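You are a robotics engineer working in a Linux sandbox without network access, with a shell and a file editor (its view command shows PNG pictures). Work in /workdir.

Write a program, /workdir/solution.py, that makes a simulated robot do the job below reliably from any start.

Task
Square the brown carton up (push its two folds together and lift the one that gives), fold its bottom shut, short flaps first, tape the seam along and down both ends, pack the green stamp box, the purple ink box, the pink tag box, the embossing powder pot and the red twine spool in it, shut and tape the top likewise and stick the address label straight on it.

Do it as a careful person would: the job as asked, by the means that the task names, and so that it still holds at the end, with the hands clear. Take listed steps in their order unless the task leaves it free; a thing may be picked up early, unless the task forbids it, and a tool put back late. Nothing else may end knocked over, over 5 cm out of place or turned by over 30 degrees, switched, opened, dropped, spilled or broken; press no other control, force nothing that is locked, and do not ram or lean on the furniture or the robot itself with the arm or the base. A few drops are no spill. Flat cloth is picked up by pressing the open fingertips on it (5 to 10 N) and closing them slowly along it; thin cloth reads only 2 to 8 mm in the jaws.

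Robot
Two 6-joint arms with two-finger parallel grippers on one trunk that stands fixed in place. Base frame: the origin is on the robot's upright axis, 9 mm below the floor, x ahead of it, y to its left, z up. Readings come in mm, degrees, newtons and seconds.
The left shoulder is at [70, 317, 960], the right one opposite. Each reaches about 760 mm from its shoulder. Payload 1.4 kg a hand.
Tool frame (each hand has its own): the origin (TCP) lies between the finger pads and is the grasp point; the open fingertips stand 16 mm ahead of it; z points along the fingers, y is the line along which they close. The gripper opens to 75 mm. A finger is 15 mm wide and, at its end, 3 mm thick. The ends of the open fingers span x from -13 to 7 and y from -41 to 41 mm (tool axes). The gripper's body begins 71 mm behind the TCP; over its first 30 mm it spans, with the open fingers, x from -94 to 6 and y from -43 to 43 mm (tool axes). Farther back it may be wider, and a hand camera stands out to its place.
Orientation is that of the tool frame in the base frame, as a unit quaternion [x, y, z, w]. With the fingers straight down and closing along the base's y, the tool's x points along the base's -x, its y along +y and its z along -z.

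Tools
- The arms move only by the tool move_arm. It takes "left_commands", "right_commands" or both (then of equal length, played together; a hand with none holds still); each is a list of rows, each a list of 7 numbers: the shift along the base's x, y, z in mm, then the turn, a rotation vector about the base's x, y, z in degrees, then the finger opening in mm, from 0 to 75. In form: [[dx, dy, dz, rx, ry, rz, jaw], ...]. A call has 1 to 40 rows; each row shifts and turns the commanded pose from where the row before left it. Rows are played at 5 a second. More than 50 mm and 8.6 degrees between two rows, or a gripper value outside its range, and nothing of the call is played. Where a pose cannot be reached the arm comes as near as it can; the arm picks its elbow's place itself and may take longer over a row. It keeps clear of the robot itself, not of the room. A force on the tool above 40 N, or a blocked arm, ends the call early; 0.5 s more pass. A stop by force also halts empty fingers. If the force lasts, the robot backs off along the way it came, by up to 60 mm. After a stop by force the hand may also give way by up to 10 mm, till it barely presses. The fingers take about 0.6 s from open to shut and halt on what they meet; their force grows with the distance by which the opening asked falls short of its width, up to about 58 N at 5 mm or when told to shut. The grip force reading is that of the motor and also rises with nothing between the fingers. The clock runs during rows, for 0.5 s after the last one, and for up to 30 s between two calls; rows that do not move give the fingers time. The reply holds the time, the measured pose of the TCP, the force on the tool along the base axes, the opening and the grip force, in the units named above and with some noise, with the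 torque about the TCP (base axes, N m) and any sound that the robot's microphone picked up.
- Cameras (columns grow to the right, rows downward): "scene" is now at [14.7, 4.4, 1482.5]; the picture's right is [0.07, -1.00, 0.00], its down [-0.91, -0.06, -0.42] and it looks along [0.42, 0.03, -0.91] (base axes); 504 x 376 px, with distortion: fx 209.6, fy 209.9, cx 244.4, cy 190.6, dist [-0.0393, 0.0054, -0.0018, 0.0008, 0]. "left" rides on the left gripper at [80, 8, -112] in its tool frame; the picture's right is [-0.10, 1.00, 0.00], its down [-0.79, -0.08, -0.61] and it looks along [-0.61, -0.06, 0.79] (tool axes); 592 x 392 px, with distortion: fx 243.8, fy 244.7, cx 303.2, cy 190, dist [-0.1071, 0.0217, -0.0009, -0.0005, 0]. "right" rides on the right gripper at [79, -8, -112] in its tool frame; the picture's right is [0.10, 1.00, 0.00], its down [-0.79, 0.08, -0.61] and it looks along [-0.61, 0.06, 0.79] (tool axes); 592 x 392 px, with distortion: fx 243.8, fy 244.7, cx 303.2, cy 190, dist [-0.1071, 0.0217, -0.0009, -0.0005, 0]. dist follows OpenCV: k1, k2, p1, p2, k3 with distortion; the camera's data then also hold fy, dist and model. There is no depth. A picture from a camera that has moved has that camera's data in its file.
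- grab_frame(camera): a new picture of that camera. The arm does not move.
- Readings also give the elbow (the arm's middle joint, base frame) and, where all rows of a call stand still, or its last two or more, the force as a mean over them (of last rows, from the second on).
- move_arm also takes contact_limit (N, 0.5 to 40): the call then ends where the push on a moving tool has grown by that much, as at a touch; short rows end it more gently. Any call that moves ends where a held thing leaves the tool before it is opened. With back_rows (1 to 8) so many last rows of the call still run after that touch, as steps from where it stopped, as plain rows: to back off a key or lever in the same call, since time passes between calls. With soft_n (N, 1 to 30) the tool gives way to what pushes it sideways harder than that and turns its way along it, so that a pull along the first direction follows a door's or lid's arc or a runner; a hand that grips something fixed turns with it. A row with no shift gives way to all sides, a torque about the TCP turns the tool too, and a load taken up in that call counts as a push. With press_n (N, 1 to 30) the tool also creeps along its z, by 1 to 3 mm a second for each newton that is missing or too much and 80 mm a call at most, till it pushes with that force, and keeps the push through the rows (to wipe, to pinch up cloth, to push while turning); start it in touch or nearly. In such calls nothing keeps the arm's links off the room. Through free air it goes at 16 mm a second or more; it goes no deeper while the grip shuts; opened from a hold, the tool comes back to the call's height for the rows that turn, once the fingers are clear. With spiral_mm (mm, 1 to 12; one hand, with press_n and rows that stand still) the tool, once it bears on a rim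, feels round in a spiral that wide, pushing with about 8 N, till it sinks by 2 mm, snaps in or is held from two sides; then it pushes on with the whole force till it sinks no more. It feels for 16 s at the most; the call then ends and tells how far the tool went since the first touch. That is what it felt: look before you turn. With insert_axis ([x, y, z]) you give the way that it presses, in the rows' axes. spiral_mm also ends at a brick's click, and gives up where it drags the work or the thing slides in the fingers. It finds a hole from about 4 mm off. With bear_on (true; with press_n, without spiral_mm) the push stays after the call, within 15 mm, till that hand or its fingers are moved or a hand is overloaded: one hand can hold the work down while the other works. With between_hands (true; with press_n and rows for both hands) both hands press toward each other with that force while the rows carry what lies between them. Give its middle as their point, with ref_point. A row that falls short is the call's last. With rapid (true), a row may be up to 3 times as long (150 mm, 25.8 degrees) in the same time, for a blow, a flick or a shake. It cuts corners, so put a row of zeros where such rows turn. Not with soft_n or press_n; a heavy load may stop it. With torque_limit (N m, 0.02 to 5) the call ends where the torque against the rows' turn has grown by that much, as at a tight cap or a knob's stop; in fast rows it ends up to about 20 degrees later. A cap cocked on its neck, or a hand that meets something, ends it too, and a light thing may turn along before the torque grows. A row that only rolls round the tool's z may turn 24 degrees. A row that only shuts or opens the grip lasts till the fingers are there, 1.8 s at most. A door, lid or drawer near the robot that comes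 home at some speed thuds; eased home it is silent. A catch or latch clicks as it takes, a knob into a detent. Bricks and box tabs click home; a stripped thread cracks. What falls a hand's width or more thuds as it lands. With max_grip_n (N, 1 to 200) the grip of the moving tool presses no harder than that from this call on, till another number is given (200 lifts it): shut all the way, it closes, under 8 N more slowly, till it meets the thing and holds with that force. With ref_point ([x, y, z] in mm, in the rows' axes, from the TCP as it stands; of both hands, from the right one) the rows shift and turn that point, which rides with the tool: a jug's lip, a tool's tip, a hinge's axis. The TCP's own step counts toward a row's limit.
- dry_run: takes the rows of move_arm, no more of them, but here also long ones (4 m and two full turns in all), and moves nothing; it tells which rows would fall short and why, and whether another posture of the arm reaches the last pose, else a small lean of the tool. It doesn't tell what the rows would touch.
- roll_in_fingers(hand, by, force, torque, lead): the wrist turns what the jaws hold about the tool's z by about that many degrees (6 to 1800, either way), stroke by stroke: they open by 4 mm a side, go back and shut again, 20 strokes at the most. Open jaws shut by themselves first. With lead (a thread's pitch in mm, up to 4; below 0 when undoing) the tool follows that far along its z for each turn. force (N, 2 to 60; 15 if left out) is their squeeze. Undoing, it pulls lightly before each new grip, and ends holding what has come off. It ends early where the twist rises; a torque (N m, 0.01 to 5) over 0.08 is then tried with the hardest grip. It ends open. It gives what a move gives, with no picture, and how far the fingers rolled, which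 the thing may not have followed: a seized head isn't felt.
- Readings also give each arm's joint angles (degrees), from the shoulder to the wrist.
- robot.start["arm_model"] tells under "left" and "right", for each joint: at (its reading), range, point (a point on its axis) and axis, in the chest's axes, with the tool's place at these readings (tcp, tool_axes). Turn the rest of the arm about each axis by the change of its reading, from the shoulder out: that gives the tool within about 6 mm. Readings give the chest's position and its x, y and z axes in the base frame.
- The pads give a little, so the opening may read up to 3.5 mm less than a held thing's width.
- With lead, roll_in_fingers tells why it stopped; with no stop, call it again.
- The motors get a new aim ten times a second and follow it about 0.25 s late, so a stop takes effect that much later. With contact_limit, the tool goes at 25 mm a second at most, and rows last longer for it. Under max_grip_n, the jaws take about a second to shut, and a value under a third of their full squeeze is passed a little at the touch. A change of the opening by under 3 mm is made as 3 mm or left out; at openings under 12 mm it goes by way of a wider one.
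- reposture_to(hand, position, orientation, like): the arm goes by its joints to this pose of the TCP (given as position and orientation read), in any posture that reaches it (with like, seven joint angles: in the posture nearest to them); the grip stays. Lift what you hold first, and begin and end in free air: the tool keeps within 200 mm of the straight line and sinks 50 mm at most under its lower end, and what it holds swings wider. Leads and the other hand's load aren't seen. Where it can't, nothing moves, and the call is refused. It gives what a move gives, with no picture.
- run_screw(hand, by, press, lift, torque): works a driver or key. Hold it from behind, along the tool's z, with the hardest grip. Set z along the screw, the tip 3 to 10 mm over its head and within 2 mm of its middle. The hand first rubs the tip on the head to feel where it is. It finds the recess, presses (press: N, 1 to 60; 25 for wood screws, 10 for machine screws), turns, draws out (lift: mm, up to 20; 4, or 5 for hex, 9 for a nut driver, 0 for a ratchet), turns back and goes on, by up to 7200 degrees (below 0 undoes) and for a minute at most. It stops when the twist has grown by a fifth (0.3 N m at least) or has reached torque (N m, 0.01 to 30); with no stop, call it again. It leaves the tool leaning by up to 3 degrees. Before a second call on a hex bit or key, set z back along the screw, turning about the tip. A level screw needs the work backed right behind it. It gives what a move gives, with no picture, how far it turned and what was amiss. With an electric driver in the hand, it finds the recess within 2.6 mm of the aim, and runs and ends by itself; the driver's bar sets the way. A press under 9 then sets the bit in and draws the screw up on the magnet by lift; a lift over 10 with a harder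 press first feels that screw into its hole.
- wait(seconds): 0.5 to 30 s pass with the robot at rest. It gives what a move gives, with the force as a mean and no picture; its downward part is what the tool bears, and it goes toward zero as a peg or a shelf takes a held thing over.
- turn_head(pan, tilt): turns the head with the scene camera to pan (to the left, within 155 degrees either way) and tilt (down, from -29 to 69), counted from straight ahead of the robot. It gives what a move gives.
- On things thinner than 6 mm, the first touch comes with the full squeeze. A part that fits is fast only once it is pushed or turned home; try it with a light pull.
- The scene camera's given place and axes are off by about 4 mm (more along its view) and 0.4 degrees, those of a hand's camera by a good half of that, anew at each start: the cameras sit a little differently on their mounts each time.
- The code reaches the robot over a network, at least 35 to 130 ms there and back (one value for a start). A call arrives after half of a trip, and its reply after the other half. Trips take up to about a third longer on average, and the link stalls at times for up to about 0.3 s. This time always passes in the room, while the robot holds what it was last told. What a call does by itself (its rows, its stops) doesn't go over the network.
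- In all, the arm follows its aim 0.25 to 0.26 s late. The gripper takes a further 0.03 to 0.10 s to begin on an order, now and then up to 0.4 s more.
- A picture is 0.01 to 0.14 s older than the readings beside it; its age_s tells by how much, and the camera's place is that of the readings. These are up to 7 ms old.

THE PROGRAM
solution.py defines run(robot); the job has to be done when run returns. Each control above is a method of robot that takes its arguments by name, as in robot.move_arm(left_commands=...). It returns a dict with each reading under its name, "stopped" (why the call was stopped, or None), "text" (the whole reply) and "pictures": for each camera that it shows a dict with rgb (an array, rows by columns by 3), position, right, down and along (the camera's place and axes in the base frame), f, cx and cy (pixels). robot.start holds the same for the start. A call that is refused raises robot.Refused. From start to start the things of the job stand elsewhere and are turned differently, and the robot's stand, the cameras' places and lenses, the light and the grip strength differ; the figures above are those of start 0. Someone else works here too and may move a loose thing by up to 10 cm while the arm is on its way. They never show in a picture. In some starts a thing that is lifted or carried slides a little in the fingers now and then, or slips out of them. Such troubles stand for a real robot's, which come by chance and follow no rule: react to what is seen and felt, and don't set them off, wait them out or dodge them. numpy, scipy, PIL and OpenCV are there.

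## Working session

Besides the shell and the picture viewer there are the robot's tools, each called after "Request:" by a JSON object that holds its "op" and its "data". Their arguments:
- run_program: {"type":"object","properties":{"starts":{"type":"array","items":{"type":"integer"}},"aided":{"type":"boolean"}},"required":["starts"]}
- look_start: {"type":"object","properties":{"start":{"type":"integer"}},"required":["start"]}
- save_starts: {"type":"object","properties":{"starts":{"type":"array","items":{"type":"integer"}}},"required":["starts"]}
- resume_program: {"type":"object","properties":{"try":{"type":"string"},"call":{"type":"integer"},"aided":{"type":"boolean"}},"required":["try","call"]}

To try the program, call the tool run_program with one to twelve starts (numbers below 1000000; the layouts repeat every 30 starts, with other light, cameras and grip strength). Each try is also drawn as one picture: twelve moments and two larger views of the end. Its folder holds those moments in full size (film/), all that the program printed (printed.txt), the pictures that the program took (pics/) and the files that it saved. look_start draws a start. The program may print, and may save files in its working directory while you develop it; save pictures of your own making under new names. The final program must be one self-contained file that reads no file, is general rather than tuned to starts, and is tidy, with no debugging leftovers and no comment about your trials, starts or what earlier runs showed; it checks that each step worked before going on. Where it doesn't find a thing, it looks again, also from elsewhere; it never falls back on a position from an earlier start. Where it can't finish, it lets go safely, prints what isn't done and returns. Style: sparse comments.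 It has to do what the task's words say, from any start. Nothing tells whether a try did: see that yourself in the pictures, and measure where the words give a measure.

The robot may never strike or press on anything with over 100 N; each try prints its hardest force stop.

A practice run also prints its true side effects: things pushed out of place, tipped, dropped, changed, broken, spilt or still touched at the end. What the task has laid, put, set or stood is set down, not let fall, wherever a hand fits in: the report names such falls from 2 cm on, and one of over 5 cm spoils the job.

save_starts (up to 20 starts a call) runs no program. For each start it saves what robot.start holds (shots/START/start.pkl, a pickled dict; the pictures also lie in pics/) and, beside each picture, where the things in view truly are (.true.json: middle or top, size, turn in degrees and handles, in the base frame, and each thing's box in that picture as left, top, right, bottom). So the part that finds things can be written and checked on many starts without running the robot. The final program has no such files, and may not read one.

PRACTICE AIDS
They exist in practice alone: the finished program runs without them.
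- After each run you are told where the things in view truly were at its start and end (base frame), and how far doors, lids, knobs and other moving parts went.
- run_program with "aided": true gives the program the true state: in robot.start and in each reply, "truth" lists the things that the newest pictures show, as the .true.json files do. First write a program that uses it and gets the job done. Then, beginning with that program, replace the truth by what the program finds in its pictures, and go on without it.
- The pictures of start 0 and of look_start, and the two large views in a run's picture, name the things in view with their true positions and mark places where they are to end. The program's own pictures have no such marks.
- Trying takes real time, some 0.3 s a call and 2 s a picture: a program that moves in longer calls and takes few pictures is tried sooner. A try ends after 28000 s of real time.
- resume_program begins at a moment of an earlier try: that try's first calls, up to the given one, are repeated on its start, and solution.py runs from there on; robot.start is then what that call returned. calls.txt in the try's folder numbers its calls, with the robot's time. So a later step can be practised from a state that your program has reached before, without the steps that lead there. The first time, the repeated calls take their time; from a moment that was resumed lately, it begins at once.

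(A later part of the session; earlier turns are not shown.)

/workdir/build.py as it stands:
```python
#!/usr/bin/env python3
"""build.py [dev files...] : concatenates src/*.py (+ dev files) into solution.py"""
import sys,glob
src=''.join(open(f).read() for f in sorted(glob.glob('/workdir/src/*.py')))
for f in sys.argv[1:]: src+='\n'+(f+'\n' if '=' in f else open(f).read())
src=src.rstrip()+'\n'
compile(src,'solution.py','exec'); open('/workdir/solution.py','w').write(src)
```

```bash
cd /workdir && ls && wc -l src/*.py && cat dev.sh
```

```text
__pycache__
build.py
crop.py
dev
dev.sh
exp
fake.py
last.sh
mk.sh
mont.py
old
pics
runs
shots
solution.py
src
start0
v
  123 src/a_base.py
  124 src/b_kin.py
  233 src/c_bot.py
  183 src/d_calib.py
  222 src/e_fit.py
  112 src/f_things.py
  169 src/g_bench.py
  375 src/h_square.py
  185 src/i_tape.py
  155 src/j_pack.py
   63 src/k_label.py
   44 src/z_job.py
 1988 total
#!/bin/bash
# dev.sh UNTIL [run step] : builds a development solution.py; with run+step it embeds that state and prints the call to resume from
cd /workdir; R='""'
if [ -n "$2" ]; then R=$(python3 -c "
import base64,zlib;print(repr(base64.b64encode(zlib.compress(open('runs/$2/state$3.pkl','rb').read())).decode()))")
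OMP_NUM_THREADS=1 python3 -c "
exec(open('dev/lib.py').read()); print('resume at call',load('runs/$2/state$3.pkl')[1])"; fi
echo "RESUME=$R" > /tmp/res.py; ./build.py /tmp/res.py "UNTIL=$1" dev/hooks.py $EXTRA
```

```bash
cd /workdir && cat src/j_pack.py
```

```text
# ---------------------------------------------------------------- packing

FLOOR = 7


def grasps_of(thing):
    """Poses of the tool in the thing's frame, each with the width gripped and a price for being awkward."""
    length, width, height = np.ptp(thing.corners, axis=0)
    ways = [(0, width, 0)] + [(90, length, 40)] * bool(width + 5 < length < 68)
    return [(tip_at(max(height - 20, 5) * Z, rot(Z, turn) @ rot(Y, tilt) @ DOWN), span, price + ((tilt - 8) / 8) ** 2)
            for turn, span, price in ways for tilt in range(-45, 26, 5)]


def splayer(arm, angle, up=0):
    s, c = sincos(angle)
    return tip_at((-20, arm.side * (100 + 55 * s), 55 * c + up), slanted(0, 80 - 5 * arm.side))


def slots(across, places, leans):
    """Where a thing may be let go in the carton, tilted with the hand so that the wrist clears the far flap."""
    return [pose((across, side * along, FLOOR), rot(Y, -lean) @ rot(Z, turn))
            for along in places for side in (1, -1) for lean in leans for turn in (90, -90)]


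class Packing(Taping):
    def splay(self, arm, other):
        """Bends a short flap outward, to make room for the hand, while the other hand holds the carton back."""
        carton, i = self.carton, self.flap_toward(arm.side * self.across()[:3, 1])
        self.approach(carton, lambda: {hand: self.rim_frame() @ splayer(hand, -15, 55) for hand in self.arms}, "scene")
        F, angles = self.rim_frame(), range(-15, 91, 7)
        pushes, stay = [np.clip(0.5 + a / 4, 0, 6.5) * arm.side * rot(X, -arm.side * a) @ Y for a in angles], F @ splayer(other, 0, -55)
        self.move({arm: [F @ splayer(arm, -15)], other: [F @ splayer(other, -15), stay]}, 15)
        self.move({arm: [(F @ splayer(arm, a), F[:3, :3] @ push) for a, push in zip(angles, pushes)],
                   other: [(stay, -push[1] * F[:3, 1]) for push in pushes]}, 15)
        self.move({arm: [F @ splayer(arm, a) for a in range(80, 0, -14)] + [F @ splayer(arm, 10, 70)],
                   other: [stay] * 3 + [F @ splayer(other, -10, up) for up in range(-30, 70, 30)]}, 15)
        carton.flaps[i] = -45
        self.park(self.right)
        self.find(carton, "scene", self.right, loose=(0, 2))
        if carton.flaps[i] > -32:
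            raise Failed("a short flap does not stay open")

    def plan_transfer(self, thing, targets):
        """The cheapest way to take the thing to one of these poses: price, pick, grasp, width and target."""
        def price(poses, jaw, solids):
            q, margin = left.kin.solve(poses)
            return lack(left.room(q, solids, jaw=jaw), 7) + 3 * lack(margin, 7)

        left = self.left
        solids = self.obstacles(thing, self.tray, self.carton) + self.carton.solids[:4] + self.carton.solids[5::2]
        alike = np.array([turned(thing.frame, yaw) for yaw in range(0, 360, thing.period or 15)])
        targets = np.array([shifted(T, (T[2, 3] - apply(T, thing.corners)[:, 2].min()) * Z) for T in targets])
        crowding = lack(clearance(carried(targets, as_balls(thing.corners)), solids), 7)
        plans = []
        for grasp, width, awkward in grasps_of(thing):
            picks = price(alike @ grasp, min(width + 22, 75), solids)
            places = price(targets @ grasp, width, solids) + crowding
            plans.append((awkward + picks.min() + places.min(), alike[picks.argmin()], grasp, width, targets[places.argmin()]))
        return min(plans, key=lambda plan: plan[0])

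    def pick(self, thing, targets):
        left = self.left

        def hover():
            self.plan = _, pick, grasp, width, _ = self.plan_transfer(thing, targets())
            left.jaw, self.turn = min(width + 22, 75), heading(pick) - heading(thing.frame)
            return {left: shifted(pick @ grasp, 85 * Z)}

        self.approach(thing, hover, "scene", left, jaw=None)
        price, _, grasp, width, target = self.plan
        log("  plan", thing.name, price, to_rotvec(grasp[:3, :3] @ DOWN.T), apply(inv(self.across()), target[:3, 3]))
        T = turned(thing.frame, self.turn) @ grasp
        self.go(left, shifted(T, 38 * Z), speed=18)
        self.settle(left)
        if not (self.go(left, T, speed=8) and -5 < self.grip(left, 0, max_grip_n=10) - width < 3):
            self.grip(left, min(width + 22, 75))
            self.go(left, shifted(T, 85 * Z), speed=12)
            raise Failed(f"the {thing.name} cannot be gripped")
        log("  gripped", left.width, apply(inv(T), left.pose[:3, 3]))
        left.hold(thing, grasp @ pose(apply(inv(T), left.pose[:3, 3]) * (1, 0, 1)))
        self.origin = T @ inv(grasp)
        self.go(left, shifted(T, 90 * Z), speed=16)
        return target

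    def set_down(self, target):
        left, thing, width = self.left, self.left.thing, self.left.width
        T = target @ left.grasp
        above = shifted(T, 50 * Z + 35 * target[:3, 2] * (1, 1, 0))
        start = left.goal
        self.go(left, above, speed=16)
        self.settle(left, times=1)
        self.go(left, shifted(T, 8 * Z), (T, -1.2 * Z), speed=7)
        log("  set", left.pose[:3, 3] - T[:3, 3], left.width)
        if left.pose[2, 3] > T[2, 3] + 12:
            self.go(left, above, start, speed=12)
            self.gauge(left, "scene", left)
            raise Failed(f"the {thing.name} cannot be set down")
        left.release()
        self.grip(left, min(width + 12, 75))
        self.go(left, T, above, start, speed=14)
        thing.values = vec(*target[:2, 3], apply(target, thing.corners)[:, 2].min(), heading(target))

    def put(self, target):
        self.reach({self.left: shifted(target @ self.left.grasp, 90 * Z)})
        self.set_down(target)

    def fetch(self, thing):
        """Sets a thing that lies far off on a nearer spot, on the tray or to its right, to take a better hold of it."""
        steps = grid(range(-255, 256, 30), range(-285, 286, 30), [0], range(0, 360, 45))
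        on_tray = (abs(carried(frame(*steps.T), as_balls(thing.corners))[..., :2]) < (81, 134)).all((1, 2))
        spots = self.tray.frame @ frame(*(steps + np.outer(on_tray, (0, 0, 6, 0))).T)
        p = spots[:, :3, 3]
        beside = (abs(steps[:, :2]) > (140, 194)).any(1) & ((p - self.tray.values[:3]) @ self.edge[:3, 1] < 60) & (self.depth(p) > 50)
        near = (abs(norm((p - self.left.kin.base)[:, :2]) - 350) < 105) & (norm(p - self.carton.values[:3]) > 170)
        if any(near & (on_tray | beside)):
            self.put(self.pick(thing, lambda: spots[near & (on_tray | beside)]))

    def stow(self, thing, choices):
        def targets():
            return [self.across() @ slot for slot in choices]

        def hover():
            T = slot @ left.grasp
            return {left: self.across() @ shifted(T, vec(-0.4 * T[0, 3], 0, 205))}

        left = self.left
        if left.thing:
            self.put(self.origin)
        if self.plan_transfer(thing, targets())[0] > 30 and norm(thing.values[:2] - left.kin.base[:2]) > 440:
            self.fetch(thing)
        slot = inv(self.across()) @ self.pick(thing, targets)
        self.approach(self.carton, hover, "scene", self.right)
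        self.set_down(self.across() @ slot)
        thing.fit(self.look(left), 20, 20)

    def pack(self):
        def crowding(F):
            tips = carried(F, grid((-76, 0, 76), [160], [50], [0]))
            return lack(np.min([norm(tips[..., :2] - thing.values[:2]).min(-1) for thing in self.boxes + self.drums], 0), 125) / 8

        (left, right), (green, purple, pink) = self.arms, self.boxes
        poses = [(arm, splayer(arm, angle, up)) for arm in self.arms for angle, up in ((-15, 55), (90, 0))]
        poses += [(left, slot @ tip_at(20 * Z, rot(Y, 10) @ DOWN)) for slot in slots(0, [64], [10])[::3]]
        place = self.best_place(poses, left.bearing(self.station[:3, 3]), crowding)
        yaw = self.carton.values[3]
        self.face(yaw + wrap(heading(place) + 90 - yaw, 180), place[:3, 3], (14, 6))
        self.insist(self.splay, left, right)
        self.insist(self.splay, right, left)
        far, middle, ends = slots(49, (40, 48, 56), (20, 24)), slots(-3, (0, 8), (7, 10, 13)), slots(-3, (64, 72), (7, 10, 13))
        self.fetched = []
        for thing, choices in zip((purple, pink, *self.drums, green), (far, far, ends, ends, middle)):
            self.insist(self.stow, thing, choices)
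        self.things = [thing for thing in self.things if thing not in self.boxes + self.drums]
```

```bash
cd /workdir && cat src/a_base.py src/c_bot.py src/g_bench.py
```

```text
import itertools
import math
from functools import cached_property, partial

import cv2
import numpy as np
from scipy.linalg import block_diag
from scipy.optimize import least_squares
from scipy.sparse import coo_matrix
from scipy.sparse.csgraph import connected_components
from scipy.spatial.transform import Rotation

X, Y, Z = np.eye(3)


def vec(*v):
    return np.array(v, float)


def unit(v):
    return np.asarray(v, float) / np.linalg.norm(v)


def rot(axis, deg):
    return cv2.Rodrigues(unit(axis) * math.radians(deg))[0]


def from_rotvec(deg):
    return cv2.Rodrigues(np.radians(np.asarray(deg, float)))[0]


def to_rotvec(R):
    return np.degrees(Rotation.from_matrix(R).as_rotvec())


def wrap(deg, period=360.0):
    return (deg + period / 2) % period - period / 2


def pose(p=(0, 0, 0), R=None):
    T = np.eye(4)
    T[:3, 3] = p
    if R is not None:
        T[:3, :3] = R
    return T


def inv(T):
    return pose(-T[:3, :3].T @ T[:3, 3], T[:3, :3].T)


def apply(T, p):
    return np.asarray(p, float) @ T[:3, :3].T + T[:3, 3]


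def carried(T, balls):
    """Balls (centre and radius) as placed by one frame or many."""
    centres = balls[:, :3] @ np.swapaxes(T[..., :3, :3], -1, -2) + T[..., None, :3, 3]
    return np.concatenate([centres, 0 * centres[..., :1] + balls[:, 3:]], -1)


def shifted(T, d):
    return pose(T[:3, 3] + d, T[:3, :3])


def axes(z, x):
    """Tool axes with the fingers along z and the camera's side toward x."""
    z = unit(z)
    y = unit(np.cross(z, x))
    return np.column_stack([np.cross(y, z), y, z])


TIP = vec(0, 0, 16)
DOWN = axes(-Z, -X)


def tip_at(p, R, point=TIP):
    return pose(np.asarray(p, float) - R @ point, R)


def frame(x, y, z, yaw):
    s, c = sincos(yaw)
    entries = np.broadcast_arrays(c, -s, 0, x, s, c, 0, y, 0, 0, 1, z, 0, 0, 0, 1)
    return np.stack(entries, -1).reshape(entries[0].shape + (4, 4))


def turned(T, deg):
    return T @ pose(R=rot(Z, deg))


def azimuth(v):
    return math.degrees(math.atan2(v[1], v[0]))


def heading(T):
    return azimuth(T[:3, 0])


def sincos(deg):
    return np.sin(np.radians(deg)), np.cos(np.radians(deg))


def turn_between(A, B):
    return to_rotvec(B[:3, :3] @ A[:3, :3].T)


def blend(A, B, s, point=TIP):
    R = from_rotvec(s * turn_between(A, B)) @ A[:3, :3]
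    return tip_at((1 - s) * apply(A, point) + s * apply(B, point), R, point)


def norm(v):
    return np.linalg.norm(v, axis=-1)


def dot(a, b):
    return (a * b).sum(-1)


class Failed(Exception):
    pass


# ---------------------------------------------------------------- motion

STIFFNESS = np.radians(vec(80, 80, 80, 10, 10, 10))
NO_FORCE = np.zeros(3)
FRICTION = vec(0.12, 0.3, 0.28, 0.25, 0.25, 0.22)
FLEX = vec(0.03, 0.035, 0.025, 0.31, 0.7, 0.3)
BACKLASH = -vec(0.12, 0.02, 0, 0.01, 0.02, 0.01)


def detour(start, end, rooms, spread, wanted):
    """A short path that keeps each kind of room as wanted, or as much as its ends allow; and what it lacks of that."""
    s = np.linspace(0, 1, 21)
    bends = np.array([np.interp(s, (0, 0.25, 0.75, 1), shape) for shape in ((0, 1, 0, 0), (0, 0, 1, 0))]).T
    line = start + s[:, None] * (end - start)
    direct = np.array(rooms(line[None]))
    need = np.minimum(wanted, np.minimum(direct[..., :1] + 2 * wanted * s, direct[..., -1:] + 2 * wanted * (1 - s)))
    best, lack, random = np.zeros((2, len(start))), need - direct, np.random.default_rng(0)
    for scale in (1, 1, 0.6, 0.4, 0.25, 0.15) if lack.max() > 0.15 * wanted else ():
        tries = best + scale * np.linspace(0, 1.3, 90)[:, None, None] * random.normal(0, spread, (90,) + best.shape)
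        paths = line + bends @ tries
        lacks = np.maximum(need - rooms(paths), 0).max(0)
        i = (dot(lacks, lacks) + 20 * norm(np.diff(paths, axis=1) / spread).sum(1)).argmin()
        best, lack = tries[i], lacks[i]
    return line + bends @ best, lack.max()


def as_balls(points, radius=0):
    return np.pad(points, ((0, 0), (0, 1)), constant_values=radius)


def apart(balls, others):
    a, b = balls[..., :3], np.swapaxes(others[..., :3], -1, -2)
    squared = dot(a, a)[..., None] + (b * b).sum(-2)[..., None, :] - 2 * a @ b
    return (np.sqrt(abs(squared)) - balls[..., 3:] - others[..., None, :, 3]).min((-1, -2))


def clearance(balls, solids):
    return np.min([solid.gap(balls).min(-1) for solid in solids], 0, initial=np.inf)


class Arm:
    """The joints are springs: a force is made by aiming beyond the pose wanted."""

    def __init__(self, start, name):
        self.name, self.side = name, 1 if name == "left" else -1
        self.kin, self.told = Kinematics(start, name), Kinematics(start, name)
        self.offset, self.trim, self.sense = np.zeros((3, 6))
        self.mount = np.eye(4)
        self.jaw = np.clip(start[name + "_width"], 0, 75)
        self.release()
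        self.read(start)
        self.camera = inv(self.reading) @ camera_pose(start["pictures"][name])
        self.resync()

    def release(self):
        self.point, self.load, self.thing, self.held = TIP, (TIP, 0), None, None

    def hold(self, thing, grasp, point=None, load=(TIP, 0)):
        """The grasp, the working point and the weight's place are given in the thing's frame."""
        back, corners = inv(grasp), thing.corners[::1 + len(thing.corners) // 36]
        self.thing, self.grasp, self.hold_as = thing, grasp, partial(self.hold, thing, point=point, load=load)
        self.point, self.load = TIP if point is None else apply(back, point), (apply(back, load[0]), load[1])
        self.held = carried(back, as_balls(corners, 4))

    def read(self, reply):
        self.q = self.kin.angles(reply[self.name + "_joint angles"])
        self.reading = pose(reply[self.name + "_position"],
                            Rotation.from_quat(reply[self.name + "_orientation"]).as_matrix())
        self.width = reply[self.name + "_width"]

    def resync(self):
        self.force = NO_FORCE
        self.sent, self.goal = self.reading, self.pose
        self.track = self.kin.solve(self.goal)[0]

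    def effort(self, q, force):
        return self.kin.torque(q, self.point, force) + self.kin.torque(q, self.load[0], self.load[1] * Z)

    def misreading(self, q, effort, sense):
        return self.offset + BACKLASH * sense - FLEX * (self.kin.weight(q) + effort)

    @property
    def pose(self):
        true = self.q + self.misreading(self.q, self.effort(self.q, self.force), self.sense)
        return self.kin.fk(true) @ inv(self.told.fk(self.q)) @ self.reading

    @property
    def tip(self):
        return apply(self.pose, self.point)

    def bearing(self, p):
        return azimuth(np.asarray(p)[:2] - self.kin.base[:2])

    def balls(self, bare=False):
        return self.kin.balls(self.kin.solve(self.pose)[0], self.width, None if bare else self.held)

    def mirrored(self, q):
        return vec(*q) * (-self.side, 1, 1, 1, -self.side, -self.side)

    def room(self, q, solids=(), other=None, jaw=None):
        """Millimetres between the arm in these postures and the robot itself, the solids or the other arm's balls."""
        jaw = self.jaw if jaw is None else jaw
        aimed, balls = self.told.balls(q - self.offset, jaw), self.kin.balls(q, jaw, self.held)[..., 6:, :]
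        own = np.minimum(apart(aimed[..., 14:, :], aimed[..., :5, :]), clearance(aimed[..., 6:, :], ROBOT_BODY)) - 10
        return np.minimum(np.minimum(own, clearance(balls, solids)), np.inf if other is None else apart(balls, other) - 10)

    def command(self, T, force):
        """The pose to send so that the tool comes to rest at T, pushing with this force."""
        kin = self.kin
        q = kin.solve(kin.nearest(T, self.point))[0]
        self.sense = np.clip(self.sense + (q - self.track) / 0.15, -1, 1)
        self.track = q
        effort = self.effort(q, force)
        aim = q - self.misreading(q, effort, self.sense) + effort / STIFFNESS + FRICTION * self.sense + self.trim
        low = np.maximum(kin.low + 0.5, (-180, -180, 20, -180, -180, -180))
        return self.told.fk(np.clip(aim, low, kin.high - 0.5))


class Bot:
    def __init__(self, robot):
        self.robot = robot
        self.arms = self.left, self.right = Arm(robot.start, "left"), Arm(robot.start, "right")
        self.mount = np.eye(4)
        self.heard = ""

    def call(self, name, **arguments):
        try:
            reply = getattr(self.robot, name)(**arguments)
        except self.robot.Refused as refusal:
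            raise Failed(f"{name} was refused: {refusal}")
        if "left_position" in reply:
            for arm in self.arms:
                arm.read(reply)
        self.heard += str(reply.get("heard", ""))
        for arm in self.arms:
            if arm.thing and arm.width < min(np.ptp(arm.thing.corners, axis=0).min() - 2, 8):
                raise self.lose(arm)
        return reply

    def lose(self, arm):
        thing = arm.thing
        thing.values[:2] = (arm.pose @ inv(arm.grasp))[:2, 3]
        arm.release()
        for arm in self.arms:
            arm.resync()
        return Failed(f"the {thing.name} slipped out of the fingers")

    def move(self, paths, speed=35, turn=6.5, jaw=None, **options):
        """Plays waypoints (a pose, or a pose and a force) for one arm or both. False if it ended early."""
        length = max(map(len, paths.values()))
        ways = {}
        for arm, path in paths.items():
            way = [(arm.goal, arm.force)] + [w if isinstance(w, tuple) else (w, NO_FORCE) for w in path]
            ways[arm] = way + way[-1:] * (length + 1 - len(way))
            arm.jaw = arm.jaw if jaw is None else jaw
        rows = []
        for i in range(length):
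            legs = {arm: way[i] + way[i + 1] for arm, way in ways.items()}
            n = math.ceil(max(max(norm(B[:3, 3] - A[:3, 3]) / speed, norm(turn_between(A, B)) / turn,
                                  norm(g - f) / 2.5, 1) for A, f, B, g in legs.values()) - 0.01)
            for s in np.arange(1, n + 1) / n:
                for arm, (A, f, B, g) in legs.items():
                    arm.goal, arm.force = blend(A, B, s, arm.point), f + s * (g - f)
                rows += self.rows_to({arm: arm.command(arm.goal, arm.force) for arm in legs})
        for i in range(0, len(rows), 40):
            reply = self.call("move_arm", **options,
                              **{arm.name + "_commands": [row[arm] for row in rows[i:i + 40]] for arm in paths})
            if reply["stopped"] or "as far as the arm can" in reply["text"] or "would meet" in reply["text"]:
                for arm in paths:
                    arm.resync()
                return False
        return True

    @staticmethod
    def rows_to(commands):
        steps = {arm: np.r_[T[:3, 3] - arm.sent[:3, 3], turn_between(arm.sent, T)] for arm, T in commands.items()}
        n = math.ceil(max(max(norm(step[:3]) / 49, norm(step[3:]) / 8.5, 0.5) for step in steps.values()))
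        for arm, T in commands.items():
            arm.sent = T
        return [{arm: [*map(float, step / n), float(arm.jaw)] for arm, step in steps.items()}] * n

    def go(self, arm, *path, **options):
        return self.move({arm: path}, **options)

    def both(self, path_of, **options):
        return self.move({arm: path_of(arm) for arm in self.arms}, **options)

    def grip(self, arm, jaw, **options):
        self.go(arm, *[(arm.goal, arm.force)] * 2, jaw=jaw, **options)
        return arm.width

    def settle(self, *arms, times=2):
        """Takes out what friction and load leave between the goal and the pose reached."""
        for _ in range(times):
            for arm in arms:
                miss = arm.track - arm.kin.solve(arm.pose)[0]
                beyond = miss * arm.sense < 0
                arm.trim = arm.trim + np.where(beyond, miss - np.clip(miss, -FRICTION, FRICTION), miss)
                arm.sense = np.where(beyond & (abs(miss) > 0.12), np.sign(miss), arm.sense)
            self.move({arm: [arm.goal] for arm in arms})

    def travel(self, goals, fences, solids, jaw=None):
        """Moves one arm or both to free poses, by the joints and around what is in the way."""
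        def rooms(q):
            limits = np.minimum(np.minimum(q - arm.kin.low, arm.kin.high - q).min(-1), q[..., 2] - 28)
            balls = arm.kin.balls(q, arm.jaw, arm.held)[..., 6:, :]
            return arm.room(q, (), other), clearance(balls, fences), clearance(balls, solids or fences), 10 * limits

        plans = []
        for order in itertools.permutations(goals):
            paths, worst = {}, 0
            other = next((arm.balls() for arm in self.arms if arm not in goals), None)
            for arm in order:
                end = arm.kin.solve(arm.kin.nearest(goals[arm], arm.point))[0]
                paths[arm], lack = detour(arm.track, end, rooms, vec(10, 14, 18, 18, 14, 20), 25)
                other, worst = arm.kin.balls(paths[arm], arm.jaw, arm.held), max(worst, lack)
            plans.append((worst, paths))
            if worst < 8:
                break
        worst, paths = min(plans, key=lambda plan: plan[0])
        if worst > 24:
            raise Failed("there is no free way for the arm")
        ways = {arm: arm.kin.fk(path) for arm, path in paths.items()}
        rows = np.max([[max(norm(B[:3, 3] - A[:3, 3]) / 42, norm(turn_between(A, B)) / 7.5, 1e-3) for A, B in zip(way, way[1:])]
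                       for way in ways.values()], 0)
        pace = np.r_[0.4, np.ones(int(rows.sum())), 0.5, 0.2]
        stops = np.interp(pace.cumsum() / pace.sum(), np.r_[0, rows.cumsum() / rows.sum()], range(21))
        for arm in paths:
            arm.trim = 0 * arm.trim
        return self.move({arm: list(arm.kin.fk(np.array([np.interp(stops, range(21), q) for q in path.T]).T))
                          for arm, path in paths.items()}, 49, 8.5, jaw)


# ---------------------------------------------------------------- the bench

PARKED = 0, -12, 75, 80, 55, 60
SURVEY = [(0, -5, 130, 45, 55, -70), (0, 35, 80, 70, 50, -100), (20, -10, 135, -5, 15, -95), (20, 0, 80, 60, 20, -90),
          (15, 35, 45, 70, -20, -65), (40, 0, 110, 35, -45, -100), (20, 35, 95, 15, -30, -95), (45, 15, 140, -25, -50, -55),
          (20, 10, 95, 50, 0, 0), (0, -20, 115, 65, 0, 0), (0, 25, 50, 80, 40, 20), (35, 10, 60, 75, -10, 40),
          (25, 45, 60, 65, -25, 65), (30, -5, 140, -5, -15, 90), (15, 35, 100, -10, 25, 55), (5, 5, 145, -30, 40, 80),
          (10, 30, 80, 25, 50, 100), (5, -10, 120, 35, 55, 90)]
ROBOT_BODY = [Solid(np.eye(4), (0, 0, 800), (304, 820, 150)), Solid(np.eye(4), (-20, 0, 1200), (130, 130, 800))]
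BOXES = {"green": ("green stamp box", (66, 46, 30)), "purple": ("purple ink box", (70, 38, 26)),
         "pink": ("pink tag box", (62, 42, 22))}
FREE_DEPTH = 435


def table_edge(views, z):
    """A frame on the table's front edge, with x pointing into the table."""
    lines = grid(np.arange(170, 440, 4), np.arange(-25, 25.1, 0.5))
    s, c = sincos(lines[:, 1:])
    along, score = np.arange(-280, 420, 20), 0
    for view in views:
        def plain(depth):
            points = np.stack([lines[:, :1] + depth * c - along * s, depth * s + along * c, 0 * along * c + z], -1)
            return np.where(ROBOT_BODY[0].entry(view.eye, points - 6 * X) < 1, np.nan, lookup(image, view.project(points)))

        colours = view.colours
        image = np.float32(np.where(view.clear, colours.light - colours.strength, np.nan))
        inside = plain(5)
        score += np.nan_to_num(np.clip(inside - plain(-5) - abs(inside - plain(16)), 0, 0.25)).mean(1)
    x, yaw = lines[score.argmax()]
    return frame(x, 0, z, yaw)


class Bench(Bot):
    """The robot with what it knows of the table and the things on it."""

    def __init__(self, robot):
        super().__init__(robot)
        self.things, self.fixed, self.top = [], ROBOT_BODY, Solid(np.eye(4), (700, 0, 720), (1000, 2000, 200))

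    @property
    def carton(self):
        return self.things[0]

    def look(self, *cameras):
        names = [getattr(camera, "name", camera) for camera in cameras or ("scene", *self.arms)]
        return [View(self, name, self.call("grab_frame", camera=name)["pictures"][name]) for name in names]

    def obstacles(self, *ignored):
        ignored += self.left.thing, self.right.thing
        return self.fixed + [solid for thing in self.things if thing not in ignored for solid in thing.bulk]

    def reach(self, goals, jaw=None):
        if not any(self.travel(goals, self.fixed + [self.top], self.obstacles()[len(self.fixed):], jaw) for _ in range(2)):
            raise Failed("the arm was stopped on its way")

    def reach_both(self, goal_of, jaw=0):
        self.reach({arm: goal_of(arm) for arm in self.arms}, jaw)

    def park(self, *arms):
        self.reach({arm: arm.kin.fk(arm.mirrored(PARKED)) for arm in arms or self.arms})

    def find(self, thing, *cameras, **options):
        """Finds a thing again; if it isn't seen near its place, with the arms out of the way and the head turned."""
        if thing.fit(self.look(*cameras), **options):
            return
        self.both(lambda arm: [shifted(arm.goal, 70 * Z)], speed=20)
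        self.park()
        for pan in 0, 25, -25:
            self.call("turn_head", pan=pan, tilt=55)
            views = self.look()
            self.call("turn_head", pan=0, tilt=55)
            if thing.fit(views, 200, 180):
                return
        raise Failed(f"the {thing.name} is not to be seen")

    def approach(self, thing, hover, *cameras, jaw=0):
        """Brings the hands near a thing, and follows it if it turns out to lie elsewhere."""
        for _ in range(4):
            before = thing.frame
            self.reach(hover(), jaw)
            self.find(thing, *cameras)
            if norm((thing.frame - before)[:2, 3]) < 12 and norm(turn_between(before, thing.frame)) < 6:
                return
        raise Failed(f"the {thing.name} does not stay in place")

    def gauge(self, arm, *cameras, droop=2):
        """Measures how the held thing lies in the fingers."""
        def lie(slip):
            return T @ pose(slip[:3], from_rotvec(slip[3:])) @ inv(arm.grasp)

        def shape(slip):
            return arm.thing.parts(lie(slip))

        views, T = self.look(*cameras), arm.pose
        slips = [refine(views, shape, vec(0, 0, 0, 0, turn, 0), vec(5, 1, 5, droop, 5, 2), 7) for turn in (0, -6, 6)]
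        score, best = max((agreement(views, shape(slip)), i) for i, slip in enumerate(slips))
        log("  gauge", score, slips[best]); snap(views, shape(slips[best]))
        if score > 0.35:
            arm.hold_as(inv(lie(slips[best])) @ T)
        return score > 0.35

    def insist(self, action, *arguments):
        for last in False, False, False, True:
            try:
                return action(*arguments)
            except Failed as trouble:
                log("  TROUBLE", trouble)
                if last:
                    raise

    def depth(self, points):
        return apply(inv(self.edge), points[..., :3])[..., 0]

    def survey(self):
        self.call("turn_head", pan=0, tilt=55)
        views = []
        for posture in SURVEY:
            self.reach_both(lambda arm: arm.kin.fk(arm.mirrored(posture)))
            views += self.look(*self.arms)
        self.park()
        views += self.look()
        calibrate(self, views)
        for arm in self.arms:
            arm.goal = arm.pose
            arm.track = arm.kin.solve(arm.goal)[0]
        self.take_stock(views)

    def take_stock(self, views):
        def best_for(thing, count):
            corners = np.vstack([solid.corners for solid in thing.solids])
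            return sorted(views, key=lambda v: v.sees(corners) @ ((corners - v.eye)[:, 2] / norm(corners - v.eye) ** 2))[:count]

        def discover(thing, first, reach):
            if not thing.fit(first, reach, 180) and not thing.fit(best_for(thing, 6), reach + 80, 180):
                raise Failed(f"the {thing.name} is not to be seen")
            self.things.append(thing)
            return thing

        def measure(thing):
            thing.values = refine(best_for(thing, 8), thing.shape, thing.values, thing.spread + (0, 0, 8, 0), 5)

        scene, self.things = [view for view in views if not view.arm], []
        self.flat = flat = discover(Thing("carton", flat_shape, (460, 80, 740, -90), 14), scene, 300)
        flat.skew = 88
        measure(flat)
        if slit_darkness(best_for(flat, 8), flat.frame, 30) > slit_darkness(best_for(flat, 8), flat.frame, -30):
            flat.values[3] += 180
        measure(flat)
        x, y, self.table = flat.values[:3]
        self.gun = discover(Thing("tape gun", gun_shape, (x - 80, y - 300, self.table + 29, 0), 10), scene, 220)
        self.feeder = discover(Thing("label feeder", feeder_shape, (x + 40, y - 460, self.table + 76, 0), 10), scene, 220)
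        self.tray = discover(Thing("tray", tray_shape, (x, y + 350, self.table, 0), 12), scene, 240)
        on_tray, close = self.tray.values + (0, 0, 6, 0), scene + best_for(self.tray, 3)
        self.boxes = [discover(Thing(name, partial(box_shape, size, colour), on_tray, 6), close, 150)
                      for colour, (name, size) in BOXES.items()]
        self.drums = [discover(Thing("embossing powder pot", pot_shape, on_tray, 5, 0), close, 150),
                      discover(Thing("red twine spool", spool_shape, on_tray, 5, 0, 0.18), close, 150)]
        for thing in self.gun, self.feeder:
            measure(thing)
        self.fence(table_edge(scene + best_for(flat, 3), self.table))

    def fence(self, edge):
        """Keeps the arms off the table, its far part and whatever lies beyond the label feeder."""
        self.edge, side = edge, apply(inv(edge), self.feeder.values[:3])[1] - 160
        self.top = Solid(edge, (500, 0, -100), (1000, 3000, 200))
        self.fixed = ROBOT_BODY + [Solid(edge @ pose(FREE_DEPTH * X, rot(Y, 12)), (100, 0, 150), (200, 3000, 400)),
                                   Solid(edge, (0, side - 100, 0), (3000, 200, 3000))]
```

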